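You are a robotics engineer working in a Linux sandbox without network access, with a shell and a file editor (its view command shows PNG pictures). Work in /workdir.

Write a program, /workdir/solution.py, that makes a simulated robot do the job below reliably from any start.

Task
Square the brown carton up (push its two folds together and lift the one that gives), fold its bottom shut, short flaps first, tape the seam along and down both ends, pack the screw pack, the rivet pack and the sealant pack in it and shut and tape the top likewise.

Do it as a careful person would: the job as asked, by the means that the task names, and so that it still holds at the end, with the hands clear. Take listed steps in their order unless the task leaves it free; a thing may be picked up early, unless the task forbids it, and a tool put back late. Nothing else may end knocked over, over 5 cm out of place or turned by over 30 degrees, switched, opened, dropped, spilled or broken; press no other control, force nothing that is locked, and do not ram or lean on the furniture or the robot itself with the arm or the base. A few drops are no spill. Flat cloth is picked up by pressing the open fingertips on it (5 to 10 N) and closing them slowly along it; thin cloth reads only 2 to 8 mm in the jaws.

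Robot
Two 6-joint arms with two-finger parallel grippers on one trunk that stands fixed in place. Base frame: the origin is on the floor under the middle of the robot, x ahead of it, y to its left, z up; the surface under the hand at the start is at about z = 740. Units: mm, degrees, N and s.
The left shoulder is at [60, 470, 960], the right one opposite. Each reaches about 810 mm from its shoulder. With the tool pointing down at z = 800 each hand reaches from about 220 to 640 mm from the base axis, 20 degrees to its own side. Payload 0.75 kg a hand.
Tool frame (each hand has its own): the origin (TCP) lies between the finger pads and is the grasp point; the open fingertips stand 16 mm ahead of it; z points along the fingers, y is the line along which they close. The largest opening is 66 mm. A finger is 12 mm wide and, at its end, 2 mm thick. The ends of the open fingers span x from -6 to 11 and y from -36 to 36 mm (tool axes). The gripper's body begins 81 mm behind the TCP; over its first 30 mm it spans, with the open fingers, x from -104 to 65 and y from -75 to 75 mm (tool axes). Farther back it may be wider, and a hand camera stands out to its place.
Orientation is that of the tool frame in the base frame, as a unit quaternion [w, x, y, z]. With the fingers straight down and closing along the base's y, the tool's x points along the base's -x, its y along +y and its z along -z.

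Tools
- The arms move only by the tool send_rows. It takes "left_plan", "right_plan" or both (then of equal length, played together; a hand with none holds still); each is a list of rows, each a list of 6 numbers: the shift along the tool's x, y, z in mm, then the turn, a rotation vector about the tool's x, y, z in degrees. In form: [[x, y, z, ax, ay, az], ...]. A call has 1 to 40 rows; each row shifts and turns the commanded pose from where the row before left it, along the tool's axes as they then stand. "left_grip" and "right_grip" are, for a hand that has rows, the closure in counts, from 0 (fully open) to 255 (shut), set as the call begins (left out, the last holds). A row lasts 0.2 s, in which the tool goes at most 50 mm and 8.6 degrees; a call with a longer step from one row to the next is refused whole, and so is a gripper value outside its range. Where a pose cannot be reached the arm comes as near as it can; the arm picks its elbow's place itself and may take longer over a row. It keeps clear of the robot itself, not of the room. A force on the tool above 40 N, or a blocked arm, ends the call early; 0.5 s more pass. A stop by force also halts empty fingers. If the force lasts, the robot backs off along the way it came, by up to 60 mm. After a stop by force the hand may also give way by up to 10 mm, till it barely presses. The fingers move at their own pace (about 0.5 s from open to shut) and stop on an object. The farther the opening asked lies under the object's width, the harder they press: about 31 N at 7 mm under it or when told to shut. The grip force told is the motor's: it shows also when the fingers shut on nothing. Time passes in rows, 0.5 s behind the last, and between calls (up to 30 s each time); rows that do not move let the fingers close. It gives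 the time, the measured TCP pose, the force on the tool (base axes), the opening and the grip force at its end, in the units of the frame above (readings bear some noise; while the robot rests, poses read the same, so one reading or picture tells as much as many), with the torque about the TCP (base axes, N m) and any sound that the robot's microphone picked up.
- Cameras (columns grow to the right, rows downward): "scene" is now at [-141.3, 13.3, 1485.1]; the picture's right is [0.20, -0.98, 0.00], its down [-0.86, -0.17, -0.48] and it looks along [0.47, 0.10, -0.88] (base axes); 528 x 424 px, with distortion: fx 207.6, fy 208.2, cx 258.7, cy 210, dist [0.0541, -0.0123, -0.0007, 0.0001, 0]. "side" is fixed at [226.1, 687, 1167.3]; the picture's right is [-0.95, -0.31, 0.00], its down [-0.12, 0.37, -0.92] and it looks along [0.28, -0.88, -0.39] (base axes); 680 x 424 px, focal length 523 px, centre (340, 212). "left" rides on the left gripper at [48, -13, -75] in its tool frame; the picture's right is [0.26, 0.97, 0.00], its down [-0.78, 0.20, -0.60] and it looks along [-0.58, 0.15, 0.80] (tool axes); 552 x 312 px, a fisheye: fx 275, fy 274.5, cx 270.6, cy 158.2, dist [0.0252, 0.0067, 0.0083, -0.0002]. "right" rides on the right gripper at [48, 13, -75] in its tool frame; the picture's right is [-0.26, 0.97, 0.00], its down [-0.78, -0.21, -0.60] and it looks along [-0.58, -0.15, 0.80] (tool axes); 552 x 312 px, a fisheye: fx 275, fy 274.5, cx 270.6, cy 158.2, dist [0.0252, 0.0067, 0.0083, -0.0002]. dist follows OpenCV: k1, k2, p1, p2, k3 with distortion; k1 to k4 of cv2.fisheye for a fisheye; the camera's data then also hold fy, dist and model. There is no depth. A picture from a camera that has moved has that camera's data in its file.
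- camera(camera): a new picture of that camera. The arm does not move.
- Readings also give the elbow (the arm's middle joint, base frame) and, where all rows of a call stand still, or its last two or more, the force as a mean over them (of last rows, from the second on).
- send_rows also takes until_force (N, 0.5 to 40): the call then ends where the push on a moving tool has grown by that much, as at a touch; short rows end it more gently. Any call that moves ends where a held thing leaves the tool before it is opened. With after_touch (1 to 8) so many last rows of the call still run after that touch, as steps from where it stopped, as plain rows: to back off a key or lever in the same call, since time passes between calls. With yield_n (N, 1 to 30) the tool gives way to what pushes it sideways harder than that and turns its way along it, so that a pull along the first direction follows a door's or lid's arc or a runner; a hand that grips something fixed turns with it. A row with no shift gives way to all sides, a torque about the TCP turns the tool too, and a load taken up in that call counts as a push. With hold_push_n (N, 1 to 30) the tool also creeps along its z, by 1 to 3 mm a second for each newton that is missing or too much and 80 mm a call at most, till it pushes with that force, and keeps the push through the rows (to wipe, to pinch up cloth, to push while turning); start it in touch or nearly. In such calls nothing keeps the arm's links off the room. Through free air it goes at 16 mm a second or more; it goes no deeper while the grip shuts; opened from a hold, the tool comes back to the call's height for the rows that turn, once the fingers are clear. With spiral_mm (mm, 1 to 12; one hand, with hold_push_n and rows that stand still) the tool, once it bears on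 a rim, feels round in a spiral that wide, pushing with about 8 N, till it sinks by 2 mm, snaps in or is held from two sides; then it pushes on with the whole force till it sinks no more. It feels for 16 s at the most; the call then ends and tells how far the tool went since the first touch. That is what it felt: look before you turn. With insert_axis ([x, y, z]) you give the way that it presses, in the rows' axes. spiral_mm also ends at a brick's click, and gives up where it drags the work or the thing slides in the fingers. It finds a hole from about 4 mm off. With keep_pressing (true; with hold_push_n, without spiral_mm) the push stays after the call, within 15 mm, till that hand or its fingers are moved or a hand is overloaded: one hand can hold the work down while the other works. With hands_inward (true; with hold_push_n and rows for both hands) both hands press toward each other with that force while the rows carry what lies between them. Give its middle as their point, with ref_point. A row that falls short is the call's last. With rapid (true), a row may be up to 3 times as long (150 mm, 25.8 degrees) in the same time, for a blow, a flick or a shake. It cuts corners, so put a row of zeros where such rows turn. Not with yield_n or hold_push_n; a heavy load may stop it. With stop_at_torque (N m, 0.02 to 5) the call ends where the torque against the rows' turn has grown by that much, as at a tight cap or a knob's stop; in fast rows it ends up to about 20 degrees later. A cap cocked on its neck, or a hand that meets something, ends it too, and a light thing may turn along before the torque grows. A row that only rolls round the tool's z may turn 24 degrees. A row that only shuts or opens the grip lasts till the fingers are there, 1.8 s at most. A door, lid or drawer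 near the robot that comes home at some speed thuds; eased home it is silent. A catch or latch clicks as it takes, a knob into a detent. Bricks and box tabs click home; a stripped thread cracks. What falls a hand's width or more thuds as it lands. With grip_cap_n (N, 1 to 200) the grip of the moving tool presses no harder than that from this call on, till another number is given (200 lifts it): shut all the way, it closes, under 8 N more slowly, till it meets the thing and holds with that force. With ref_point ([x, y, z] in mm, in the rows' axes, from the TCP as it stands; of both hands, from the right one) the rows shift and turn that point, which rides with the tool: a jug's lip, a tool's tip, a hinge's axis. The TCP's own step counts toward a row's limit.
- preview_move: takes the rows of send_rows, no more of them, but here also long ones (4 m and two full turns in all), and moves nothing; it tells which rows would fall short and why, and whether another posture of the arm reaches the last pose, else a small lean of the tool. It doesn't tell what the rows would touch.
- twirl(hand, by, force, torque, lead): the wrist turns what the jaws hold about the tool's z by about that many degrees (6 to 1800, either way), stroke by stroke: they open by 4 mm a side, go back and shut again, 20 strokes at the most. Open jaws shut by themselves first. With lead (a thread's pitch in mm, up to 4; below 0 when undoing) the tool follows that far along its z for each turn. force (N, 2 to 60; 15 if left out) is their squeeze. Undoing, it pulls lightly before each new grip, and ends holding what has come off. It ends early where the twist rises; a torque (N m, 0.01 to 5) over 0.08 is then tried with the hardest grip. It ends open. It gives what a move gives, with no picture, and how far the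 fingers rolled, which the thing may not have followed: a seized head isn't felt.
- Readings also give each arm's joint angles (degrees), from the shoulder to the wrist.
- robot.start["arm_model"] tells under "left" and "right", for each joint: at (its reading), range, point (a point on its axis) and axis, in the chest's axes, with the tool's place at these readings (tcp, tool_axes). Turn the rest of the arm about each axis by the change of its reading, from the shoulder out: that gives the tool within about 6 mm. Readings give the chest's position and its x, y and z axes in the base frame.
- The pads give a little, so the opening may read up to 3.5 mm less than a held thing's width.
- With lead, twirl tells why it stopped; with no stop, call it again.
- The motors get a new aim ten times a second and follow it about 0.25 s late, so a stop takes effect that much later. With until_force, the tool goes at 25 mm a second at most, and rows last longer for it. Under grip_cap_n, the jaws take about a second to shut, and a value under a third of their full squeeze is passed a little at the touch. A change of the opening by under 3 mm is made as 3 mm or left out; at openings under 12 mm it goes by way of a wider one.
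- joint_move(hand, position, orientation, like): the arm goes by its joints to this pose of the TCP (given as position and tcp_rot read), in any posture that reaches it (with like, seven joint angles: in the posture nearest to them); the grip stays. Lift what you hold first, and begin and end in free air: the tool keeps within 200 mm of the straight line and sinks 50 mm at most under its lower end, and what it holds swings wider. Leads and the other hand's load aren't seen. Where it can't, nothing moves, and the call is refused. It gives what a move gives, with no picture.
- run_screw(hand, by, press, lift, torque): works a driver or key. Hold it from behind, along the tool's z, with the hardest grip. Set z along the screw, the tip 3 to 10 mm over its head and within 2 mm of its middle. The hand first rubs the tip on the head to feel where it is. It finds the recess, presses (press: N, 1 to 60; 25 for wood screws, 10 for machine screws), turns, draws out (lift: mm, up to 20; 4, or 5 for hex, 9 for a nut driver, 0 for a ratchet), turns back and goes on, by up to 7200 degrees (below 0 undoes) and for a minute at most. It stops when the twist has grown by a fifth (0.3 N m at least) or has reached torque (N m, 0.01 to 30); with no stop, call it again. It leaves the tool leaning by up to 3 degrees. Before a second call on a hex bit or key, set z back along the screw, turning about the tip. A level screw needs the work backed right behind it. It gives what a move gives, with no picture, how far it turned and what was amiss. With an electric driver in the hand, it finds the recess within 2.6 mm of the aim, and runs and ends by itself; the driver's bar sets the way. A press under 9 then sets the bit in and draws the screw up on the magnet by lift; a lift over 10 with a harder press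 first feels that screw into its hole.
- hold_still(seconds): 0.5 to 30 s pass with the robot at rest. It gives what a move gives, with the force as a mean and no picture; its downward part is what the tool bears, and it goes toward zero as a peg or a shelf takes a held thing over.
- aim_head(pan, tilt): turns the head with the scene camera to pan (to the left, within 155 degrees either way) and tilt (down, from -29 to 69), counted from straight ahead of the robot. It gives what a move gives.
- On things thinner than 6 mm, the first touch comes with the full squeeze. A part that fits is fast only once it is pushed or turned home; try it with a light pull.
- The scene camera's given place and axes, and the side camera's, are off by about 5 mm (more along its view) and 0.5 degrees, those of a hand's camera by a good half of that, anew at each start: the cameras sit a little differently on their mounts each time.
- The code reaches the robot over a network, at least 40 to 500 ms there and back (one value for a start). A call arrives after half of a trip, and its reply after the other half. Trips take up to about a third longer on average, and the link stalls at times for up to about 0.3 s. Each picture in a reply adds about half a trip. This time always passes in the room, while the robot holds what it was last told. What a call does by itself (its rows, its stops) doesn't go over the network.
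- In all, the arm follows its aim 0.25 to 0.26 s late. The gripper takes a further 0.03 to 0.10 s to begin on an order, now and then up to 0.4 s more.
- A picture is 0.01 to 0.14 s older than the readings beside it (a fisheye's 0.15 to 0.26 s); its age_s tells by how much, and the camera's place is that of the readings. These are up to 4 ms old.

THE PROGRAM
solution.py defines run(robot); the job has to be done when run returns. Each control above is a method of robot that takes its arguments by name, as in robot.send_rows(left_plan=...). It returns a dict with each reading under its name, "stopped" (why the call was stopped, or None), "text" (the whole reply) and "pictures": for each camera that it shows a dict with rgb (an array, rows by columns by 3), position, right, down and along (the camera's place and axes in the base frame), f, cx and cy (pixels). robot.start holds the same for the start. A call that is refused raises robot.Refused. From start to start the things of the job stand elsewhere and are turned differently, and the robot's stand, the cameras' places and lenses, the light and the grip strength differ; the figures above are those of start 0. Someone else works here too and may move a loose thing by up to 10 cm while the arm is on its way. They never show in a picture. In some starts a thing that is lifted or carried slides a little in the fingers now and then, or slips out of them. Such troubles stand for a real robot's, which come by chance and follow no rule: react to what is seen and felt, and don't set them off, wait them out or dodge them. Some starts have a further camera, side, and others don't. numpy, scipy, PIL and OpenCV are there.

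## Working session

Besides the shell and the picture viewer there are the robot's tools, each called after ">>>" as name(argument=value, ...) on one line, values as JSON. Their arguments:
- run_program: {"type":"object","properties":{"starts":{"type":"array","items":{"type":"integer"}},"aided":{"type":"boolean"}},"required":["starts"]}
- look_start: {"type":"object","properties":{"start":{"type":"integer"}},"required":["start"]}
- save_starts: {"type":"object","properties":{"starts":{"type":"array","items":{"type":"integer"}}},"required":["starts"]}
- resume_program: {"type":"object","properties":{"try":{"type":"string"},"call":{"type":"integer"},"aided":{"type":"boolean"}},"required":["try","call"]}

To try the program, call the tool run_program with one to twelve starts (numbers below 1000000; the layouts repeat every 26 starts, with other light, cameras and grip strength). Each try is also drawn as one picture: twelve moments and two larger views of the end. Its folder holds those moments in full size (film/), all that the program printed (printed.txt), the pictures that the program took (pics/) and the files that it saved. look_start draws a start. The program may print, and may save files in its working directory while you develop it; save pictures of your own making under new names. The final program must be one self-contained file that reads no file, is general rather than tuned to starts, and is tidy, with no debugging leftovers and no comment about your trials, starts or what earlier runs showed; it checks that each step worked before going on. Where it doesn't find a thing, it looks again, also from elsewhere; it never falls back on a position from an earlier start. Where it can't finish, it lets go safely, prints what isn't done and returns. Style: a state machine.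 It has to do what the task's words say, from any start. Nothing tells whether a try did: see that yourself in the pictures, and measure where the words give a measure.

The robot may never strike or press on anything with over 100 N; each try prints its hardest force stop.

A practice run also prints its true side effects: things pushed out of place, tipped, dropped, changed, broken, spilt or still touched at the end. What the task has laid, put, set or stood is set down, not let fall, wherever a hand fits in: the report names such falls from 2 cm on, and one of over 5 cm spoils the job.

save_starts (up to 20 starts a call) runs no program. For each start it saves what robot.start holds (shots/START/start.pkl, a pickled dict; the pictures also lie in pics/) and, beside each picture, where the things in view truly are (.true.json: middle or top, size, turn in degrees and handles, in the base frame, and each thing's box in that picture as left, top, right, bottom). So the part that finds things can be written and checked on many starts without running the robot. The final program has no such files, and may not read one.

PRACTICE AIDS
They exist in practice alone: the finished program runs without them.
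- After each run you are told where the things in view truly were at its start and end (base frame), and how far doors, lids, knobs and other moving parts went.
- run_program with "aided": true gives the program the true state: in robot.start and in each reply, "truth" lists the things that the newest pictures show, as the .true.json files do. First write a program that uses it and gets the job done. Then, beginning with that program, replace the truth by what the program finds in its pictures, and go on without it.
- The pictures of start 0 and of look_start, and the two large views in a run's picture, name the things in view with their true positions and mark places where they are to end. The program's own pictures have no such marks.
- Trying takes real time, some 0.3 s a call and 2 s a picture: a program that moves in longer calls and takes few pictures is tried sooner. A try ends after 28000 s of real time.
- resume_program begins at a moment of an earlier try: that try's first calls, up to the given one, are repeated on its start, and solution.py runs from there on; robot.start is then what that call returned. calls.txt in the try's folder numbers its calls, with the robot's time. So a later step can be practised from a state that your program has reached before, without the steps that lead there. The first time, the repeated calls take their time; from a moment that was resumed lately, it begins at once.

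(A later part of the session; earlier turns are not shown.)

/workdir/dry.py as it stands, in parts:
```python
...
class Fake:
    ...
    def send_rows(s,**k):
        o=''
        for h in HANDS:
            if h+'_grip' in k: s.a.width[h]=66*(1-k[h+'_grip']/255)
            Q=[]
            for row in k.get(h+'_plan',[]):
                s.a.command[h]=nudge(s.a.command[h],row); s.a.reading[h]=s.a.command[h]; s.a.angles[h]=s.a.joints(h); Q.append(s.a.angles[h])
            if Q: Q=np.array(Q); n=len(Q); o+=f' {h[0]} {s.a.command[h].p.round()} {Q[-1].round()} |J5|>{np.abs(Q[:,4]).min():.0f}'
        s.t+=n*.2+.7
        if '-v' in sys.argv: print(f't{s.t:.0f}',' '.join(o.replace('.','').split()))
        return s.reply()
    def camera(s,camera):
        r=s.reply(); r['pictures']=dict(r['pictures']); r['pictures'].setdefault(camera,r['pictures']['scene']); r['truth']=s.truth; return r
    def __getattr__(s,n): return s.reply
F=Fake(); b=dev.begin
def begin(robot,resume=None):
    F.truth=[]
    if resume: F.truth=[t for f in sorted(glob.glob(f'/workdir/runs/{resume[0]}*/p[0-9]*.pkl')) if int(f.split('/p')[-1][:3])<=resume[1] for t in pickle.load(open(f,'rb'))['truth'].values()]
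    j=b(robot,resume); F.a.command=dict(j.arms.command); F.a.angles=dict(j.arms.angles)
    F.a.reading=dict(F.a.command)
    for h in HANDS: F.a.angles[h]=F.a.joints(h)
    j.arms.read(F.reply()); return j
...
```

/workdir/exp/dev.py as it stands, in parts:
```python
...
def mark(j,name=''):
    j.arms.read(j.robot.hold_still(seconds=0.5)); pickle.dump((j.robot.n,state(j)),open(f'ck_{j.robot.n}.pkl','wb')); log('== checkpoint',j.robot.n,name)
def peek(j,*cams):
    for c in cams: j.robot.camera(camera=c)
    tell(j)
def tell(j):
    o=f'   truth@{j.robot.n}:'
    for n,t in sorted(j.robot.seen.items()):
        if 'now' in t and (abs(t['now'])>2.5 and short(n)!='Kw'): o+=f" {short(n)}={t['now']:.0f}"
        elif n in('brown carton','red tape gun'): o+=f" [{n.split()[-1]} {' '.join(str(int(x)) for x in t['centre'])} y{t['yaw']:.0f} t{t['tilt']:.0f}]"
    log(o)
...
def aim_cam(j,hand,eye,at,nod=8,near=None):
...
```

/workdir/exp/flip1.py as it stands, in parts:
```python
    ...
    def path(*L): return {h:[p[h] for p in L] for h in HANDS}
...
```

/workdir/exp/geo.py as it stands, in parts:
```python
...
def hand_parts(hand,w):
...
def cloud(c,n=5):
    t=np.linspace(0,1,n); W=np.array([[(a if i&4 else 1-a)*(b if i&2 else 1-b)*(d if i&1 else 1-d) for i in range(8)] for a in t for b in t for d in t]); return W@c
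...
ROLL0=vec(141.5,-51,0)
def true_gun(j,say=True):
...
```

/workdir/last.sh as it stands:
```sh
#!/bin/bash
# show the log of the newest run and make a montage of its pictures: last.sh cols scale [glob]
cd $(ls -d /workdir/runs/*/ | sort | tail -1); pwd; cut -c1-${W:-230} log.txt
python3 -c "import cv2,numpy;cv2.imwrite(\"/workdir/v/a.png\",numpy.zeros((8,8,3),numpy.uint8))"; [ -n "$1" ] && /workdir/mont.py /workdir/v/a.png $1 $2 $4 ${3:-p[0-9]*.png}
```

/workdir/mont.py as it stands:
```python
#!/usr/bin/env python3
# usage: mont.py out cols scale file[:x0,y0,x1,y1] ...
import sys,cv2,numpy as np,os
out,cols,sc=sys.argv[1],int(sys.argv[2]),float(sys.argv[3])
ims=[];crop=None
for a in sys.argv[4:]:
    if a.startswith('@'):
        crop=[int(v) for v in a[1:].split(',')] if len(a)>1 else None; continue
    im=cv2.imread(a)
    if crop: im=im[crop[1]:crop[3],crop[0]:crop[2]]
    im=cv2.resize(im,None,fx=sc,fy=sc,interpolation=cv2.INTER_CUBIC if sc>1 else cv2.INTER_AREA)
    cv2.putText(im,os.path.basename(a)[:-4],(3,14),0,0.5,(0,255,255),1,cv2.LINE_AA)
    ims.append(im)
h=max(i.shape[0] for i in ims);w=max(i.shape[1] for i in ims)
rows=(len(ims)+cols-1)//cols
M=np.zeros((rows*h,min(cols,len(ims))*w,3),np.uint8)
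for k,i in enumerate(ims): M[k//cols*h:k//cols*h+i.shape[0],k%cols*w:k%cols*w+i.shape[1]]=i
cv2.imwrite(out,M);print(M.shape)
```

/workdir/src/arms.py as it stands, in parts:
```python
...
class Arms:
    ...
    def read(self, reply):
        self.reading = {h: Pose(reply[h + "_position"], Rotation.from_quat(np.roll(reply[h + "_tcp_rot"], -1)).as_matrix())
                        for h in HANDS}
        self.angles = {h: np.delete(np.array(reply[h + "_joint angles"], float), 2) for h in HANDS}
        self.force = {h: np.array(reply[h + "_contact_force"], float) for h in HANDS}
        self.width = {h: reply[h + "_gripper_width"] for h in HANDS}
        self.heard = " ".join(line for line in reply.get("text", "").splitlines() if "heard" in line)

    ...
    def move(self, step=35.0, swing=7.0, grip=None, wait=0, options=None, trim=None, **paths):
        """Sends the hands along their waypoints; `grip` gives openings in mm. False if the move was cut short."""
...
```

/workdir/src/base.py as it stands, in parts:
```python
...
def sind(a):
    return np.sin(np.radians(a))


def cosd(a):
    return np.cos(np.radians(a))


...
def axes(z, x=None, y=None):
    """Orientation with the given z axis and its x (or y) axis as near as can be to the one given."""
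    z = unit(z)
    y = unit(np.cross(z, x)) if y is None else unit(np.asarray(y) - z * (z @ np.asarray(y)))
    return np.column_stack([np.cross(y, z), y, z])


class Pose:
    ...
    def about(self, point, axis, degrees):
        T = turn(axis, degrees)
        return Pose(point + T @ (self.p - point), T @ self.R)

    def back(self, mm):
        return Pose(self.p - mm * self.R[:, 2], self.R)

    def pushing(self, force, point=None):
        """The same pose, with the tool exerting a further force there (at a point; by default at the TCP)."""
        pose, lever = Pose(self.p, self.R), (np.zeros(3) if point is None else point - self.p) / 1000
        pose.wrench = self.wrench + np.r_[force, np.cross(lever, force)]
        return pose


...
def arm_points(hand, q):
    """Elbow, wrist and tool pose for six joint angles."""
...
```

```bash
cd /workdir && for f in standup fold1 fold2 fold3 fold4 flip1; do echo "### $f"; cat exp/$f.py; done; cat runs/043*/log.txt | cut -c1-200
```

```text
### standup
import sys; sys.path.insert(0,'/workdir/exp')
from geo import *
C=on_bench(427,-155,-92); th=56
def hold(y,z,roll): return C@Pose((170*cosd(th),y,z),turn(X,-roll)@axes(Y,x=X))
H=5.4+170*sind(th)
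def run(robot):
    j=begin(robot,('014',70)); a=j.arms
    j.park('left')
    a.move(right=a.aim('right')+vec(0,0,60))
    a.move(right=a.solve('right',hold(-165,H+110,10),vec(70,30,140,-70,-90,0)),grip=dict(right=36))
    assert a.move(right=[hold(-165,H+4,15),hold(-85,H,15),hold(-70,H+60,15)],step=15); peek(j,'side')
    a.move(grip=dict(right=0),wait=3); peek(j,'side')
    for r in (25,45,70,90):
        z=221*sind(r)+175*cosd(r)+15
        a.move(right=hold(-85+r*1.7,z,r),step=15,swing=5); peek(j,'side')
    a.move(right=hold(68,218,90),step=5); peek(j,'side'); mark(j)
    a.move(grip=dict(right=30),wait=2); a.move(right=hold(68,330,90)); peek(j,'side'); mark(j)
### fold1
import sys; sys.path.insert(0,'/workdir/exp')
from geo import *
def run(robot):
    j=begin(robot,('026',88)); a=j.arms
    T=a.aim('right'); U=T.about(T.p,Z,12)+vec(0,115,3); a.move(right=[T+25*Z,U+22*Z,U],step=15)
    T=a.at('right'); B=on_bench(*T.p[:2],-80)@Pose((0,-86.8,0)); j.box=B
    def P(s,phi,off=4,up=0):
        r=np.interp(phi,(30,80),(70,55)); y=np.interp(phi,(25,60),(22,0))
        t=np.interp(phi,(0,130),(50,22)); u=r*sind(phi)-off*cosd(phi); v=r*cosd(phi)+off*sind(phi)
        return B@tip_at((s*(121.8-u),y,183.2+v+up),axes((-s*sind(t),0,-cosd(t)),x=s*X))
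    a.move(left=a.solve('left',P(-1,0,70,40),PARK),grip=dict(left=56))
    a.move(left=P(-1,0,50))
    a.steer(left=[P(-1,0,o) for o in (35,20,10)])
    last=-10
    for top in (20,40,60,90,110,130):
        a.steer(left=[P(-1,f) for f in np.arange(last+10,top+1,10)]); peek(j,'scene'); last=top
        if top>80:
            last=top-70
            a.move(step=10,left=[P(-1,f,off=8) for f in np.linspace(top,last,5)]); peek(j,'scene')
    a.move(left=P(-1,30,30,30)); peek(j,'scene','side')
    mark(j)
### fold2
import sys; sys.path.insert(0,'/workdir/exp')
from geo import *
def run(robot):
    j=begin(robot,('030',138)); a=j.arms; j.robot.quiet=False
    B=on_bench(411,-152,-81); j.box=B
    def P(s,phi,off=4,up=0):
        r=np.interp(phi,(30,80),(70,55)); y=0
        t=np.interp(phi,(0,130),(45,20)); u=r*sind(phi)-off*cosd(phi); v=r*cosd(phi)+off*sind(phi)
        return B@tip_at((s*(121.8-u),y,183.2+v+up),axes((-s*sind(t),0,-cosd(t)),x=s*X))
    def G(phi,up=0): return B@Pose((0,-86.8,186.8),turn(X,-phi))@Pose((-72,0,62+up),axes((sind(42),0,-cosd(42)),x=-X))
    a.move(left=[a.aim('left')+30*Z,G(0,60)],grip=dict(left=36)); a.move(left=G(0),step=15); a.steer(left=[G(0)]); a.move(grip=dict(left=0),wait=3)
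    a.move(grip=dict(right=30),wait=2); T=a.aim('right'); hold=T
    a.move(right=[T+50*Z,(T+100*Z).about(T.p+100*Z,X,30)]); peek(j,'scene')
    a.move(right=a.solve('right',P(1,0,50,70),PARK),grip=dict(right=56)); a.move(right=P(1,0,25))
    j.robot.quiet=True
    a.steer(right=[P(1,f) for f in range(0,101,10)]); peek(j,'scene'); j.robot.quiet=False
    mark(j)
    a.move(right=[P(1,50,10),P(1,30,20,60)]); peek(j,'scene')
    def H(phi,up=0): return B@Pose((0,86.8,186.8),turn(X,phi))@Pose((72,0,62+up),axes((-sind(25),0,-cosd(25)),x=X))
    a.move(right=H(0,60),grip=dict(right=36)); a.move(right=H(0),step=15); a.steer(right=[H(0)]); a.move(grip=dict(right=0),wait=3); peek(j,'scene'); mark(j)
    for f in (10,20,30,45):
        a.move(left=G(f),step=5,swing=3); peek(j,'scene')
### fold3
import sys; sys.path.insert(0,'/workdir/exp')
from geo import *
def run(robot):
    j=begin(robot,('033',159)); a=j.arms
    def here():
        nonlocal H
        j.box=true_box(j)[0]; H=j.box+183.2*Z
    H=None; here()
    def G(s,phi,x,r,t,dz=0,eye=-X): return H@Pose((0,s*86.8,3.6+dz),turn(X,s*phi))@Pose((x,0,r),axes((-sind(t),0,-cosd(t)),x=eye))
    def Q(x,y,h,t=35): return H@tip_at((x,y,h),axes((sind(t),0,-cosd(t)),x=-X))
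    arc=lambda f,r,off=4:(121.8-r*sind(f)+off*cosd(f),r*cosd(f)+off*sind(f))
    def L(f,r=58): x,h=arc(f,r); return Q(-x,-14,h,36)
    def K(f,up=0): x,h=arc(f,56); return G(1,0,x,h+13+up,3,eye=X)
    a.move(grip=dict(left=36),wait=2); a.move(left=a.aim('left').back(60)); a.move(left=[L(10,75),L(45),L(75),L(104)],grip=dict(left=14),step=15); here()
    T=a.aim('right'); a.move(right=[T+55*Z,T+125*Z]); a.move(right=a.solve('right',K(50,68),PARK),grip=dict(right=44)); a.steer(right=[K(50,60)])
    a.move(right=[K(50),K(70),K(95)],step=12); peek(j,'scene'); a.move(grip=dict(right=0),wait=3); here(); mark(j)
    T=a.aim('right'); hinge=H@vec(0,86.8,3.6); log(H.inv()@a.at('right').p)
    for f in (15,30,42,52): a.move(right=T.about(hinge,H.R[:,0],f),swing=3); peek(j,'scene')
    mark(j)
    a.move(left=[L(50),Q(-80,-20,85),Q(-80,40,85),Q(-80,40,48)],grip=dict(left=0),step=20); a.steer(left=[Q(-80,40,51)]); peek(j,'scene')
    a.move(grip=dict(right=16),wait=2); T=a.aim('right'); a.move(right=[T.back(75)+8*Z,T.back(95)+20*Z,T.back(100)+50*Z],step=20); peek(j,'scene')
    a.move(left=[Q(-80,86.8-66*sind(f),6+66*cosd(f)-12-(f-55)*.5) for f in (55,65,75,90)],step=8); here(); mark(j)
    F=lambda f,dz=0:G(-1,f,88,60,62,dz)
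    a.move(right=a.solve('right',F(0).back(60)+40*Z,a.joints('right')),grip=dict(right=36))
    a.move(right=[F(0).back(55)+10*Z,F(0)],step=15); a.steer(right=[F(0)]); a.move(grip=dict(right=0),wait=3); peek(j,'scene')
    a.move(right=[F(f,-6) for f in (20,40,62)],swing=4); peek(j,'scene')
    a.move(left=[Q(-80,30,75),Q(-60,0,85)],step=20); a.move(left=Q(-60,0,25),grip=dict(left=66),step=10); peek(j,'scene')
    a.move(grip=dict(right=14),wait=2); a.move(right=a.aim('right')+70*H.R[:,0],step=15); peek(j,'scene')
    a.move(left=Q(-60,0,-35),step=10); here(); peek(j,'side'); mark(j)
### fold4
import sys; sys.path.insert(0,'/workdir/exp')
from geo import *
def run(robot):
    j=begin(robot,('035',181)); a=j.arms
    def here():
        nonlocal H
        j.box=true_box(j)[0]; H=j.box+183.2*Z; assert abs(j.robot.seen['brown carton']['tilt']-90)<12
    H=None; here()
    def G(s,phi,x,r,t,dz=0,eye=-X): return H@Pose((0,s*86.8,3.6+dz),turn(X,s*phi))@Pose((x,0,r),axes((-sind(t),0,-cosd(t)),x=eye))
    def Q(x,y,h,t=35): return H@tip_at((x,y,h),axes((sind(t),0,-cosd(t)),x=-X))
    Bk=lambda f,dz=0:G(1,f,-88,60,-72,dz)
    F=lambda f,dz=0:G(-1,f,88,60,62,dz)
    a.move(left=[Q(-90,0,30,40),Q(-150,10,55,50),a.solve('left',Bk(46)+-65*H.R[:,0],vec(45,30,90,-40,-30,0))],step=20); a.move(grip=dict(left=30)); a.steer(left=[Bk(46)+-55*H.R[:,0]])
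    a.steer(left=[Bk(46)]); peek(j,'scene'); a.move(grip=dict(left=0),wait=3); here()
    T=a.at('right').back(6); a.move(grip=dict(right=18),right=T,wait=1); a.move(right=[T+90*H.R[:,0],T+120*H.R[:,0]+60*Z],step=20); here(); mark(j)
    a.move(right=a.solve('right',F(0).back(70)+30*Z,vec(0,0,110,60,80,60)),grip=dict(right=36))
    a.move(right=[F(0).back(55)+10*Z,F(0)],step=15); a.steer(right=[F(0)]); a.move(grip=dict(right=0),wait=3); here()
    a.move(right=[F(f,-6) for f in (20,40,67)],left=Bk(67,-6),swing=4); here()
    a.move(right=F(35),swing=4); a.move(grip=dict(right=30),wait=1); a.move(right=a.aim('right')+65*H.R[:,0],step=15); here()
    arc=lambda s,x,f,r,t,dy=0,press=0:Q(x,s*(86.8-r*sind(f)+6*cosd(f))+dy,3.6+r*cosd(f)+4*sind(f)-press,t)
    a.move(right=[arc(-1,135,15,85,-35),arc(-1,75,15,75,-30)],grip=dict(right=0))
    a.move(right=[arc(-1,75,f,68,-30,0,p) for f,p in ((35,0),(55,8),(75,18),(90,35))],step=10); here()
    a.move(left=Bk(35),swing=4); a.move(grip=dict(left=30),wait=1); a.move(left=a.aim('left')+-65*H.R[:,0],step=15); here(); mark(j)
    a.move(left=[a.solve('left',arc(1,-150,12,85,42,-33),PARK),arc(1,-75,12,72,40,-33)],grip=dict(left=66))
    a.move(left=[arc(1,-75,f,r,35,-33,p) for f,p,r in ((35,0,62),(55,10,58),(75,25,55),(90,45,53))],step=10); here()
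    a.move(right=a.aim('right')+120*Z); j.park('right'); here(); peek(j,'side'); mark(j)
### flip1
import sys; sys.path.insert(0,'/workdir/exp')
from geo import *
def run(robot):
    j=begin(robot,('039',289)); a=j.arms; a.unsettled=set(HANDS)
    def hold(B,h,tilt,out=0,F=0,roll=0):
        o={}
        for hand,s in(('left',-1),('right',1)):
            R=axes((-s*sind(tilt),0,-cosd(tilt)),x=Z)@turn(Z,-s*roll)
            o[hand]=(B@tip_at((s*(125+out),0,h),R)).pushing(-s*F*B.R[:,0],B@(s*124,0,h))
        return o
    def path(*L): return {h:[p[h] for p in L] for h in HANDS}
    B=j.box; near=dict(left=vec(45,30,90,100,30,70),right=vec(0,20,100,60,80,50))
    a.move(grip=dict(left=66,right=66),**{h:a.solve(h,p,near[h]) for h,p in hold(B,240,70,70).items()}); a.settle(*HANDS); log(a.friction)
    a.move(step=20,**path(hold(B,135,70,40),hold(B,135,70,10))); a.move(step=3,**path(hold(B,135,70,0),hold(B,135,70,0,14))); peek(j,'side')
    a.move(step=8,**hold(B,165,70,0,14)); peek(j,'side'); robot.hold_still(seconds=3); j.robot.n+=1; peek(j,'side')
    B1=on_bench(410,-190,-78)
    a.move(step=12,swing=3,**hold(B1,200,90,0,14)); peek(j,'side'); mark(j)
    for r in (45,90,135,180):
        a.move(swing=5,**hold(B1,200,90,0,14,r)); peek(j,'side')
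    a.move(step=12,swing=3,**path(hold(B1,100,58,0,14,180),hold(B1,55,55,0,14,180))); peek(j,'side')
    a.move(step=8,**path(hold(B1,55,55,0,0,180),hold(B1,65,55,40,0,180))); a.move(**hold(B1,240,70,70,0,180)); j.park(*HANDS)
    peek(j,'scene','side'); mark(j)
#300 t468 L[383 -105 981] e[0 1 -2] a0 F[-5 8 -1] w66 R[398 -594 782] e[-3 2 0] a1 F[0 0 2] w44
#301 t468 R[398 -596 775] e[-3 0 -1] a0 F[-2 0 2] w44
#302 t471 L[383 -108 947] e[1 -1 2] a1 F[-1 1 19] w66 R[398 -596 775] e[-3 0 -1] a0 F[-2 -1 2] w22
      gun al,z,x [-0.  1. -0.] tcp [-45. -18.   6.] roller [ 414.   92. -160.] lean 90 axis [ 0. 57.]
#304 t475 R[397 -596 1035] e[-4 0 -1] a1 F[1 0 -7] w22
      gun al,z,x [50. -0. -1.] tcp [-53. -19.   0.] roller [413.  28. -43.] lean 1 axis [-0. 36.]
#306 t481 R[487 -508 1028] e[-5 0 -5] a1 F[6 0 -3] w22
      gun al,z,x [50.  0.  0.] tcp [-53. -17.   1.] roller [281.  26. -95.] lean 0 axis [-18.  -1.]
#308 t484 R[491 -507 945] e[-2 1 2] a0 F[0 0 9] w22
      gun al,z,x [48.  2. -1.] tcp [-53. -17.   1.] roller [ 275.   30. -176.] lean -2 axis [-19.  -0.]
#310 t488 R[487 -508 935] e[-3 0 -2] a1 F[0 -2 6] w22
      gun al,z,x [ 1.  3. -0.] tcp [-43. -17.   6.] roller [ 272.   30. -176.] lean -3 axis [-18.  -0.]
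#312 t490 R[487 -507 1083] e[-2 1 6] a1 F[0 -2 -8] w22
      gun al,z,x [ 2.  2. -0.] tcp [-44. -17.   6.] roller [278.  36. -30.] lean -1 axis [-18.  -2.]
== checkpoint 314 
#315 t493 R[447 -430 1066] e[-3 0 4] a0 F[5 -1 -5] w22
      gun al,z,x [ 2.  2. -0.] tcp [-44. -16.   6.] roller [163.   3. -40.] lean -9 axis [-0. -2.]
#317 t496 R[439 -400 1065] e[-3 -2 3] a1 F[6 -2 -6] w22
      gun al,z,x [ 2. -1. -0.] tcp [-44. -17.   6.] roller [133.   3. -41.] lean -9 axis [-1. -2.]
#319 t497 R[439 -399 1065] e[-3 -1 3] a1 F[3 -4 -4] w23
      gun al,z,x [ 2. -5.  0.] tcp [-45. -17.   6.] roller [134.   3. -43.] lean -9 axis [-1. -2.]
#321 t499 R[438 -393 1114] e[-4 4 12] a2 F[2 -1 -7] w23
      gun al,z,x [ 2. -5. -0.] tcp [-45. -16.   6.] roller [129.   6.   6.] lean -8 axis [ 0. -3.]
#323 t503 R[424 -335 1128] e[-4 3 2] a1 F[-3 -3 -2] w22
      gun al,z,x [ 2.  0. -0.] tcp [-46. -17.   6.] roller [89.  1. 12.] lean -2 axis [ 1. -2.]
#325 t508 R[405 -240 1130] e[-2 4 3] a1 F[-2 -4 2] w22 heard: rip, rip, rip
      gun al,z,x [ 1.  1. -0.] tcp [-47. -17.   5.] roller [10.  4. 12.] lean 3 axis [ 1. -2.]
   truth@326: Kbf=90 [carton 325 -227 876 y-77 t90] fbf=90 lbf=90 lw=92 [gun 420 -258 1085 y-45 t92] rbf=90 rw=92
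== checkpoint 327 
#328 t510 R[405 -239 1130] e[-2 5 2] a1 F[-1 0 6] w22
      gun al,z,x [ 1.  3. -0.] tcp [-46. -17.   6.] roller [11.  5. 13.] lean 4 axis [ 0. -2.]
#330 t516 L[369 475 1176] e[-5 5 1] a1 F[5 -1 4] w66
#332 t526 R[347 11 1084] e[-2 3 -11] a1 F[-1 -7 1] w25 heard: rip, rip, rip, rip heard: rip
      gun al,z,x [  1. -11.  -1.] tcp [-43. -17.   7.] roller [-106.    2.   10.] lean 50 axis [ 2. -0.]
   truth@333: Kbf=90 [carton 325 -227 876 y-77 t90] fbf=90 lbf=90 lw=92 [gun 367 -29 1069 y-76 t90] rbf=90 rw=92
== checkpoint 334 
#335 t530 R[343 46 1061] e[3 0 -7] a2 F[-1 -5 -1] w22
      gun al,z,x [ 0. -4. -1.] tcp [-44. -17.   6.] roller [-116.    2.   11.] lean 60 axis [-0. -0.]
   truth@336: Kbf=90 [carton 325 -227 876 y-77 t90] fbf=90 lbf=90 lw=92 [gun 363 2 1054 y-77 t90] rbf=90 rw=92
#337 t533 R[342 48 1012] e[2 1 0] a4 F[0 2 6] w27 heard: rip
      gun al,z,x [  1. -17.  -1.] tcp [-43. -16.   6.] roller [-90.   6.  11.] lean 78 axis [ 1. -1.]
   truth@338: Kbf=90 [carton 325 -227 876 y-77 t90] fbf=90 lbf=90 lw=92 [gun 362 6 1019 y-76 t91] rbf=90 rw=92
== checkpoint 339 
#340 t537 R[351 5 1051] e[1 1 7] a4 F[1 7 2] w27 heard: rip
      gun al,z,x [ -0. -19.  -1.] tcp [-43. -17.   6.] roller [-68.   4.  11.] lean 64 axis [ 1. -1.]
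   truth@341: Kbf=90 [carton 325 -227 876 y-77 t90] fbf=90 lbf=90 lw=92 [gun 371 -38 1048 y-75 t91] rbf=90 rw=92
#342 t540 R[358 -31 1076] e[-1 3 16] a5 F[1 6 6] w28 heard: rip
      gun al,z,x [ -0. -21.  -1.] tcp [-42. -17.   7.] roller [-55.   8.  11.] lean 53 axis [ 2. -2.]
   truth@343: Kbf=90 [carton 325 -227 876 y-77 t90] fbf=90 lbf=90 lw=92 [gun 379 -72 1065 y-74 t92] rbf=90 rw=92
#344 t543 R[366 -79 1104] e[-3 3 38] a7 F[-2 4 19] w29
      gun al,z,x [ -1. -22.  -0.] tcp [-42. -17.   6.] roller [-46.  13.  11.] lean 39 axis [ 1. -5.]
   truth@345: Kbf=90 [carton 328 -227 876 y-77 t90] fbf=90 lbf=90 lw=92 [gun 387 -115 1082 y-69 t95] rbf=90 rw=92
#346 t549 R[361 -50 1171] e[-2 5 -2] a2 F[0 3 -7] w22 heard: rip, rip
      gun al,z,x [ 1.  4. -1.] tcp [-47. -18.   6.] roller [-202.    2.   56.] lean -2 axis [ 1. -1.]
   truth@348: Kbf=90 [carton 326 -227 876 y-77 t90] fbf=90 lbf=90 lw=92 [gun 375 -64 1124 y51 t91] rbf=90 rw=92
```

```bash
cd /workdir
cp solution.py exp/tape1.py
cat > exp/gunlib.py <<'E'
from geo import *
PAD=vec(-43,-17.9,-2)
grasp=lambda al:Pose(PAD,axes((sind(al),0,-cosd(al)),x=X)).back(9)
def gunpose(H,x,z,lean,n=0,N=0,T=0,y=0):
    d=-H.R[:,0]
    R=axes(np.cross(Z,d),x=-cosd(lean)*Z-sind(lean)*d); p=H@(x,y,z); g=Pose(p-R@ROLL0,R)
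    F=H.R@(-N*vec(sind(n),0,cosd(n))+T*vec(-cosd(n),0,sind(n))); c=g@PAD
    twist=(np.cross(p-c,F)+np.cross(g@(20,0,0)-c,4.5*Z))@R[:,2]/1000*8
    return (g@grasp(0)).about(c,R[:,2],twist).pushing(4.5*Z,g@(20,0,0)).pushing(F,p)
edge=lambda s,n:(s*123.6+12.5*sind(n),12.5*cosd(n))
E
cat > solution.py <<'E'
import sys; sys.path.insert(0,'/workdir/exp')
from gunlib import *
def run(robot):
    j=begin(robot,('043',334)); a=j.arms; H=j.H
    def see(c='left'): j.robot.camera(camera=c); 'red tape gun' in j.robot.seen and true_gun(j); tell(j)
    def go(*pts,step=6): a.move(right=[gunpose(H,*p) for p in pts],step=step,swing=4); see()
    a.move(left=aim_cam(j,'left',H@(-290,-110,60),H@(-125,0,-20)))
    go((-118,12.5,45,0,3,2))
    go((-135,11,45,-20,1.5,2))
    go((-142,0,48,-70,0,2),(-140,-15,50,-90,0,2))
    go((-136,-45,52,-90,0.5,2)); mark(j)
    for L in (38,25,10): go((-138,-48,L,-90,0.5,1))
    go((-190,-30,10),(-190,60,0)); peek(j,'scene')
E
./dry.py -v
```

```text
t4 l [300 -2 956] [ 62 13 106 5 17 22] |J5|>17
t5 r [ 346 13 1094] [ 78 23 90 80 -68 -106] |J5|>68
t7 r [ 343 29 1094] [ 79 26 85 81 -69 -110] |J5|>68
t9 r [ 342 43 1057] [ 80 32 83 80 -70 -113] |J5|>69
t11 r [ 343 41 1018] [ 80 35 86 78 -71 -110] |J5|>70
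t13 r [ 353 3 1058] [ 77 26 94 77 -70 -96] |J5|>70
t16 r [ 361 -35 1072] [ 75 18 103 75 -68 -81] |J5|>68
t18 r [ 372 -83 1078] [ 72 11 113 71 -66 -62] |J5|>66
t24 r [ 366 -64 1192] [ 73 6 97 82 -62 -74] |J5|>62
dry ok, time 24
```

>>> resume_program(try="043_start75", call=334, aided=true)

```text
start 75: the program ran to its end; ended at 555 s after 19 calls; force stops 0; side effects: parcel gun is still touched; picture: runs/044_start75/film.png
truly, at the start (base frame, mm): brown carton middle [426.0, -145.0, 742.0], turned -90.0 degrees; screw pack middle [327.0, 110.0, 760.0], turned -103.0 degrees; brown carton inside top [382.0, -145.0, 828.0], turned -90.0 degrees; rivet pack middle [467.0, 156.0, 758.0], turned -95.0 degrees; sealant pack middle [556.0, 111.0, 757.0], turned -10.0 degrees; brown carton left wall middle [426.0, -110.0, 749.0], turned to 2.0 degrees (shut 90.0, open 0.0); brown carton left bottom flap middle [336.0, -110.0, 749.0], turned to 0.0 degrees (shut 90.0, open 0.0); brown carton front bottom flap middle [333.0, -145.0, 742.0], turned to 0.0 degrees (shut 90.0, open 0.0); brown carton back wall middle [427.0, -315.0, 752.0], turned to 178.0 degrees (shut 90.0, open 0.0); brown carton back bottom flap middle [334.0, -315.0, 752.0], turned to 0.0 degrees (shut 90.0, open 0.0); brown carton left top flap middle [516.0, -109.0, 749.0], turned to 0.0 degrees (shut 90.0, open 0.0); brown carton front top flap middle [520.0, -144.0, 742.0], turned to 0.0 degrees (shut 90.0, open 0.0); brown carton right bottom flap middle [338.0, -350.0, 745.0], turned to -0.0 degrees (shut 90.0, open 0.0); brown carton right wall middle [428.0, -350.0, 745.0], turned to 2.0 degrees (shut 90.0, open 0.0); brown carton back top flap middle [521.0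, -314.0, 752.0], turned to 0.0 degrees (shut 90.0, open 0.0); brown carton right top flap middle [517.0, -349.0, 745.0], turned to -0.0 degrees (shut 90.0, open 0.0)
truly, at the end (base frame, mm): brown carton middle [327.0, -227.0, 876.0], turned -77.0 degrees; screw pack middle [319.0, 133.0, 760.0], turned -83.0 degrees; brown carton inside top [411.0, -208.0, 921.0], turned -77.0 degrees; rivet pack middle [467.0, 156.0, 758.0], turned -95.0 degrees; sealant pack middle [556.0, 111.0, 757.0], turned -10.0 degrees; red tape gun middle [385.0, -78.0, 1127.0], turned -13.0 degrees; brown carton left wall middle [384.0, -86.0, 876.0], turned to 91.7 degrees (shut 90.0, open 0.0); brown carton left bottom flap middle [394.0, -128.0, 923.0], turned to 90.0 degrees (shut 90.0, open 0.0); brown carton left top flap middle [384.0, -87.0, 787.0], turned to 0.8 degrees (shut 90.0, open 0.0); brown carton back bottom flap middle [453.0, -193.0, 927.0], turned to 90.0 degrees (shut 90.0, open 0.0); brown carton front bottom flap middle [369.0, -217.0, 927.0], turned to 90.3 degrees (shut 90.0, open 0.0); brown carton back wall middle [495.0, -183.0, 876.0], turned to 88.3 degrees (shut 90.0, open 0.0); brown carton back top flap middle [494.0, -183.0, 783.0], turned to 0.9 degrees (shut 90.0, open 0.0); brown carton right bottom flap middle [427.0, -282.0, 923.0], turned to 90.0 degrees (shut 90.0, open 0.0); brown carton front top flap middle [326.0, -227.0, 783.0], turned to -0.4 degrees (shut 90.0, open 0.0); brown carton right wall middle [438.0, -324.0, 876.0], turned to 91.7 degrees (shut 90.0, open 0.0)
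truly, parts that move: brown carton left wall turns from 90 (shut) to 0 (open) degrees: 2 at the start, 2 to 91.7 on the way, 91.7 at the end; brown carton left bottom flap turns from 90 (shut) to 0 (open) degrees: 0 at the start, 0 to 90 on the way, 90 at the end; brown carton front bottom flap turns from 90 (shut) to 0 (open) degrees: 0 at the start, 0 to 90.3 on the way, 90.3 at the end; brown carton back wall turns from 90 (shut) to 0 (open) degrees: 178 at the start, 88.3 to 178 on the way, 88.3 at the end; brown carton back bottom flap turns from 90 (shut) to 0 (open) degrees: 0 at the start, 0 to 90 on the way, 90 at the end; brown carton left top flap turns from 90 (shut) to 0 (open) degrees: 0 at the start, 0 to 0.8 on the way, 0.8 at the end; brown carton front top flap turns from 90 (shut) to 0 (open) degrees: 0 at the start, -0.5 to 1 on the way, -0.4 at the end; brown carton right bottom flap turns from 90 (shut) to 0 (open) degrees: -0 at the start, -0 to 90 on the way, 90 at the end
```

```bash
cd /workdir && ./last.sh 3 0.9 "p*_left.png"
```

```text
/workdir/runs/044_start75
#335 t532 L[387 51 986] e[0 0 0] a0 F[2 -1 0] w66 heard: rip stopped in row 18 (left hand): the arm was blocked (hand on the other arm)
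#336 t533 R[358 0 1076] e[10 -11 -19] a5 F[-2 -9 -4] w24
      gun al,z,x [ 2. -8.  0.] tcp [-44. -17.   6.] roller [-81.   3.  12.] lean 54 axis [-2.  0.]
   truth@337: Kbf=90 [carton 325 -227 876 y-77 t90] fbf=90 lbf=90 lw=92 [gun 376 -43 1064 y-79 t90] rbf=90 rw=92
#338 t534 R[365 6 1077] e[21 -22 -17] a6 F[-3 -17 -3] w23
      gun al,z,x [ 1. -6. -0.] tcp [-44. -17.   6.] roller [-86.   7.  11.] lean 54 axis [-4. -0.]
   truth@339: Kbf=90 [carton 325 -227 876 y-77 t90] fbf=90 lbf=90 lw=92 [gun 382 -38 1064 y-81 t90] rbf=90 rw=92
#340 t537 R[370 17 1068] e[30 -28 11] a7 F[-2 -15 11] w22 heard: rip
      gun al,z,x [ 0. -4. -1.] tcp [-44. -17.   6.] roller [-88.  15.  11.] lean 57 axis [-5. -2.]
   truth@341: Kbf=90 [carton 325 -227 876 y-77 t90] fbf=90 lbf=90 lw=92 [gun 386 -28 1059 y-81 t92] rbf=90 rw=92
#342 t539 R[368 19 1060] e[28 -28 37] a8 F[0 -8 26] w23
      gun al,z,x [-2. -5. -2.] tcp [-44. -17.   6.] roller [-83.  14.  11.] lean 60 axis [-5. -3.]
   truth@343: Kbf=90 [carton 326 -227 876 y-77 t90] fbf=90 lbf=90 lw=92 [gun 384 -27 1054 y-80 t93] rbf=90 rw=92
== checkpoint 344 
#345 t543 R[358 -1 1059] e[10 -13 13] a7 F[2 6 7] w26 heard: rip
      gun al,z,x [  1. -16.  -1.] tcp [-44. -17.   7.] roller [-65.  12.  12.] lean 61 axis [-0. -3.]
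   truth@346: Kbf=90 [carton 326 -227 876 y-77 t90] fbf=90 lbf=90 lw=92 [gun 378 -45 1053 y-76 t93] rbf=90 rw=92
#347 t545 R[364 -39 1075] e[7 -12 13] a7 F[0 6 6] w28 heard: rip
      gun al,z,x [  1. -21.  -1.] tcp [-42. -17.   7.] roller [-44.   9.  12.] lean 54 axis [ 0. -2.]
   truth@348: Kbf=90 [carton 326 -227 876 y-77 t90] fbf=90 lbf=90 lw=92 [gun 384 -80 1064 y-75 t92] rbf=90 rw=92
#349 t548 R[372 -87 1101] e[4 -13 33] a7 F[-1 4 16] w29 heard: rip
      gun al,z,x [  1. -23.  -2.] tcp [-41. -16.   6.] roller [-32.  14.  12.] lean 41 axis [ 1. -4.]
   truth@350: Kbf=90 [carton 327 -227 876 y-77 t90] fbf=90 lbf=90 lw=92 [gun 392 -123 1081 y-71 t94] rbf=90 rw=92
#351 t554 R[370 -62 1169] e[7 -7 -4] a5 F[1 2 -7] w22 heard: rip, rip
      gun al,z,x [ 1.  4. -1.] tcp [-42. -18.   7.] roller [-180.   11.   56.] lean 1 axis [-2. -1.]
   truth@352: Kbf=90 [carton 327 -227 876 y-77 t90] fbf=90 lbf=90 lw=92 [gun 385 -78 1127 y-14 t91] rbf=90 rw=92
   truth@353: Kbf=90 [carton 327 -227 876 y-77 t90] fbf=90 lbf=90 lw=92 [gun 385 -78 1127 y-13 t91] rbf=90 rw=92
(843, 1491, 3)
```

View /workdir/v/a.png

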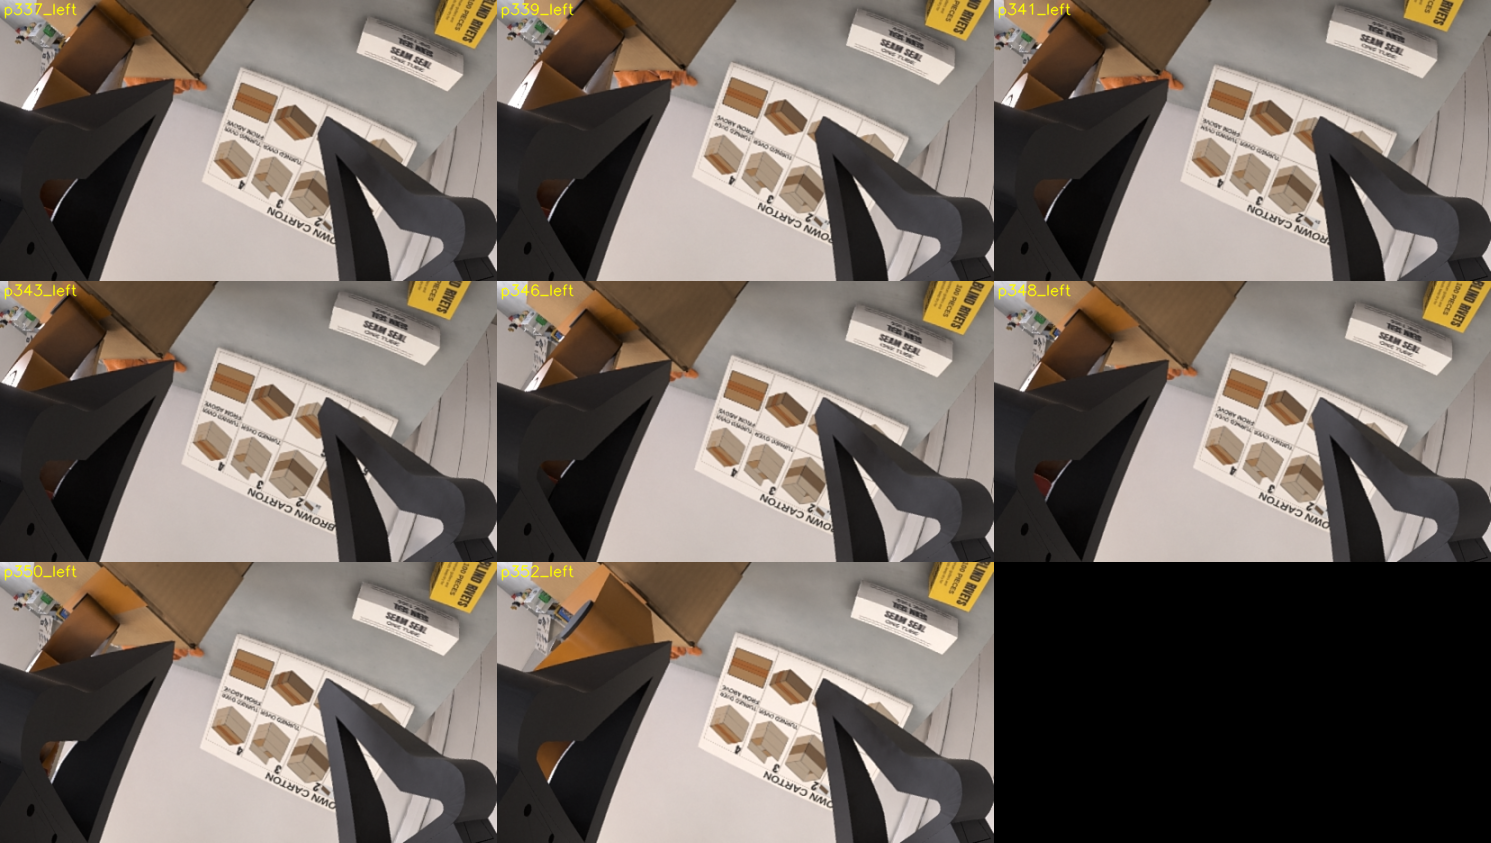

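```bash
cd /workdir && python3 - <<'E'
s=open('dry.py').read()
s=s.replace("        s.t+=n*.2+.7\n","""        s.t+=n*.2+.7
        import geo
        def body(h,q,w):
            e,wr,T=arm_points(h,q); P=np.concatenate([T@geo.cloud(c,3) for c in geo.hand_parts(h,w).values()]); f=wr+np.linspace(0,1,8)[:,None]*(e-wr)
            return np.r_[P,f],np.r_[np.zeros(len(P)),np.full(8,35)]
        best=1e9
        for i in range(n):
            (A,ra),(B,rb)=[body(h,QQ[h][i] if h in QQ else s.a.angles[h],s.a.width[h]) for h in HANDS]
            best=min(best,(np.linalg.norm(A[:,None]-B,axis=2)-ra[:,None]-rb).min())
        if best<30: print(f't{s.t:.0f} !! arms gap {best:.0f}')
""").replace("        o=''\n","        o=''; QQ={}\n").replace("if Q: Q=np.array(Q);","if Q: QQ[h]=Q=np.array(Q);")
open('dry.py','w').write(s)
E
./dry.py; sed -i "s/H@(-290,-110,60),H@(-125,0,-20)/H@(-400,130,20),H@(-125,0,-20)/" solution.py; ./dry.py -v
```

```text
t4 !! arms gap 3
t5 !! arms gap 3
t7 !! arms gap 1
t9 !! arms gap -18
t11 !! arms gap -20
t13 !! arms gap -6
t16 !! arms gap 1
t18 !! arms gap 4
t24 !! arms gap 2
dry ok, time 24
t5 l [446 129 934] [ 20 54 83 103 105 -3] |J5|>94
t6 r [ 346 13 1094] [ 78 23 90 80 -68 -106] |J5|>68
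t7 r [ 343 29 1094] [ 79 26 85 81 -69 -110] |J5|>68
t9 r [ 342 43 1057] [ 80 32 83 80 -70 -113] |J5|>69
t11 r [ 343 41 1018] [ 80 35 86 78 -71 -110] |J5|>70
t14 r [ 353 3 1058] [ 77 26 94 77 -70 -96] |J5|>70
t16 r [ 361 -35 1072] [ 75 18 103 75 -68 -81] |J5|>68
t18 r [ 372 -83 1078] [ 72 11 113 71 -66 -62] |J5|>66
t24 r [ 366 -64 1192] [ 73 6 97 82 -62 -74] |J5|>62
dry ok, time 24
```

>>> resume_program(try="043_start75", call=334, aided=true)

```text
start 75: the program ran to its end; ended at 555 s after 19 calls; force stops 0; side effects: parcel gun is still touched; picture: runs/045_start75/film.png
truly, at the start (base frame, mm): brown carton middle [426.0, -145.0, 742.0], turned -90.0 degrees; screw pack middle [327.0, 110.0, 760.0], turned -103.0 degrees; brown carton inside top [382.0, -145.0, 828.0], turned -90.0 degrees; rivet pack middle [467.0, 156.0, 758.0], turned -95.0 degrees; sealant pack middle [556.0, 111.0, 757.0], turned -10.0 degrees; brown carton left wall middle [426.0, -110.0, 749.0], turned to 2.0 degrees (shut 90.0, open 0.0); brown carton left bottom flap middle [336.0, -110.0, 749.0], turned to 0.0 degrees (shut 90.0, open 0.0); brown carton front bottom flap middle [333.0, -145.0, 742.0], turned to 0.0 degrees (shut 90.0, open 0.0); brown carton back wall middle [427.0, -315.0, 752.0], turned to 178.0 degrees (shut 90.0, open 0.0); brown carton back bottom flap middle [334.0, -315.0, 752.0], turned to 0.0 degrees (shut 90.0, open 0.0); brown carton left top flap middle [516.0, -109.0, 749.0], turned to 0.0 degrees (shut 90.0, open 0.0); brown carton front top flap middle [520.0, -144.0, 742.0], turned to 0.0 degrees (shut 90.0, open 0.0); brown carton right bottom flap middle [338.0, -350.0, 745.0], turned to -0.0 degrees (shut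 90.0, open 0.0); brown carton right wall middle [428.0, -350.0, 745.0], turned to 2.0 degrees (shut 90.0, open 0.0); brown carton back top flap middle [521.0, -314.0, 752.0], turned to 0.0 degrees (shut 90.0, open 0.0); brown carton right top flap middle [517.0, -349.0, 745.0], turned to -0.0 degrees (shut 90.0, open 0.0)
truly, at the end (base frame, mm): brown carton middle [334.0, -260.0, 876.0], turned -78.0 degrees; screw pack middle [319.0, 133.0, 760.0], turned -83.0 degrees; brown carton inside top [419.0, -243.0, 921.0], turned -78.0 degrees; rivet pack middle [467.0, 156.0, 758.0], turned -95.0 degrees; sealant pack middle [556.0, 111.0, 757.0], turned -10.0 degrees; red tape gun middle [375.0, -65.0, 1124.0], turned 26.0 degrees; brown carton left wall middle [394.0, -121.0, 876.0], turned to 91.7 degrees (shut 90.0, open 0.0); brown carton left bottom flap middle [404.0, -163.0, 923.0], turned to 89.9 degrees (shut 90.0, open 0.0); brown carton left top flap middle [394.0, -121.0, 787.0], turned to 0.8 degrees (shut 90.0, open 0.0); brown carton front bottom flap middle [376.0, -251.0, 927.0], turned to 90.2 degrees (shut 90.0, open 0.0); brown carton back bottom flap middle [461.0, -229.0, 927.0], turned to 89.9 degrees (shut 90.0, open 0.0); brown carton back wall middle [503.0, -220.0, 876.0], turned to 88.3 degrees (shut 90.0, open 0.0); brown carton right bottom flap middle [433.0, -318.0, 923.0], turned to 89.9 degrees (shut 90.0, open 0.0); brown carton back top flap middle [503.0, -220.0, 783.0], turned to 0.0 degrees (shut 90.0, open 0.0); brown carton front top flap middle [334.0, -260.0, 783.0], turned to 0.5 degrees (shut 90.0, open 0.0); brown carton right wall middle [443.0, -360.0, 876.0], turned to 91.7 degrees (shut 90.0, open 0.0)
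truly, parts that move: brown carton left wall turns from 90 (shut) to 0 (open) degrees: 2 at the start, 2 to 91.7 on the way, 91.7 at the end; brown carton left bottom flap turns from 90 (shut) to 0 (open) degrees: 0 at the start, 0 to 90 on the way, 89.9 at the end; brown carton front bottom flap turns from 90 (shut) to 0 (open) degrees: 0 at the start, 0 to 90.2 on the way, 90.2 at the end; brown carton back wall turns from 90 (shut) to 0 (open) degrees: 178 at the start, 88.3 to 178 on the way, 88.3 at the end; brown carton back bottom flap turns from 90 (shut) to 0 (open) degrees: 0 at the start, 0 to 90 on the way, 89.9 at the end; brown carton left top flap turns from 90 (shut) to 0 (open) degrees: 0 at the start, 0 to 0.8 on the way, 0.8 at the end; brown carton front top flap turns from 90 (shut) to 0 (open) degrees: 0 at the start, 0 to 0.5 on the way, 0.5 at the end; brown carton right bottom flap turns from 90 (shut) to 0 (open) degrees: -0 at the start, -0 to 90 on the way, 89.9 at the end
```

```bash
cd /workdir && ./last.sh 3 0.9 "p*_left.png" | sed 's/Kbf=90//;s/fbf=90 lbf=90 lw=92//;s/rbf=90 rw=92//'
```

```text
/workdir/runs/045_start75
#335 t532 L[428 124 934] e[-1 -1 2] a0 F[-4 1 3] w66
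#336 t533 R[345 16 1088] e[-3 4 -7] a1 F[-1 -7 -2] w23
      gun al,z,x [ 1. -6.  0.] tcp [-44. -17.   7.] roller [-112.    1.   12.] lean 49 axis [ 0. -1.]
   truth@337:  [carton 325 -227 876 y-77 t90]  [gun 365 -26 1072 y-75 t91] 
#338 t535 R[343 31 1082] e[-2 4 -11] a1 F[-2 -8 -5] w22
      gun al,z,x [ 0.  3. -0.] tcp [-45. -17.   6.] roller [-147.   -0.   -8.] lean 42 axis [ 1. -0.]
   truth@339:  [carton 325 -227 876 y-77 t90]  [gun 362 -9 1060 y-76 t90] 
#340 t537 R[342 48 1048] e[2 3 -10] a1 F[0 -4 -3] w22
      gun al,z,x [ 1.  3. -1.] tcp [-46. -17.   6.] roller [-144.    3.  -30.] lean 49 axis [ 0. -0.]
   truth@341:  [carton 325 -227 876 y-77 t90]  [gun 362 5 1030 y-77 t90] 
#342 t539 R[341 47 1011] e[1 1 -12] a2 F[1 1 -2] w22
      gun al,z,x [-0.  3.  0.] tcp [-45. -18.   6.] roller [-136.    1.  -59.] lean 52 axis [0. 0.]
   truth@343:  [carton 326 -229 876 y-77 t90]  [gun 361 3 997 y-77 t90] 
== checkpoint 344 
#345 t543 R[348 13 1035] e[0 2 -11] a2 F[1 8 -7] w22
      gun al,z,x [ 0.  3. -1.] tcp [-46. -18.   7.] roller [-135.    1.  -60.] lean 39 axis [ 0. -0.]
   truth@346:  [carton 326 -231 876 y-77 t90]  [gun 368 -27 1011 y-77 t90] 
#347 t545 R[356 -25 1054] e[0 2 -8] a2 F[0 8 -6] w22
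      gun al,z,x [-0.  3. -0.] tcp [-45. -18.   6.] roller [-137.   -0.  -57.] lean 26 axis [ 0. -0.]
   truth@348:  [carton 328 -240 876 y-78 t90]  [gun 374 -58 1021 y-76 t90] 
#349 t548 R[368 -72 1064] e[0 2 -4] a2 F[0 7 -6] w22
      gun al,z,x [0. 3. 1.] tcp [-45. -17.   7.] roller [-137.    3.  -54.] lean 11 axis [-0. -1.]
   truth@350:  [carton 334 -260 876 y-78 t90]  [gun 384 -95 1023 y-74 t91] 
#351 t554 R[361 -49 1170] e[-2 6 -3] a2 F[0 1 -8] w22 heard: snap
      gun al,z,x [0. 2. 0.] tcp [-46. -18.   6.] roller [-197.    1.   54.] lean -0 axis [-0. -1.]
   truth@352:  [carton 334 -260 876 y-78 t90]  [gun 375 -65 1124 y24 t91] 
   truth@353:  [carton 334 -260 876 y-78 t90]  [gun 375 -65 1124 y25 t91] 
(843, 1491, 3)
```

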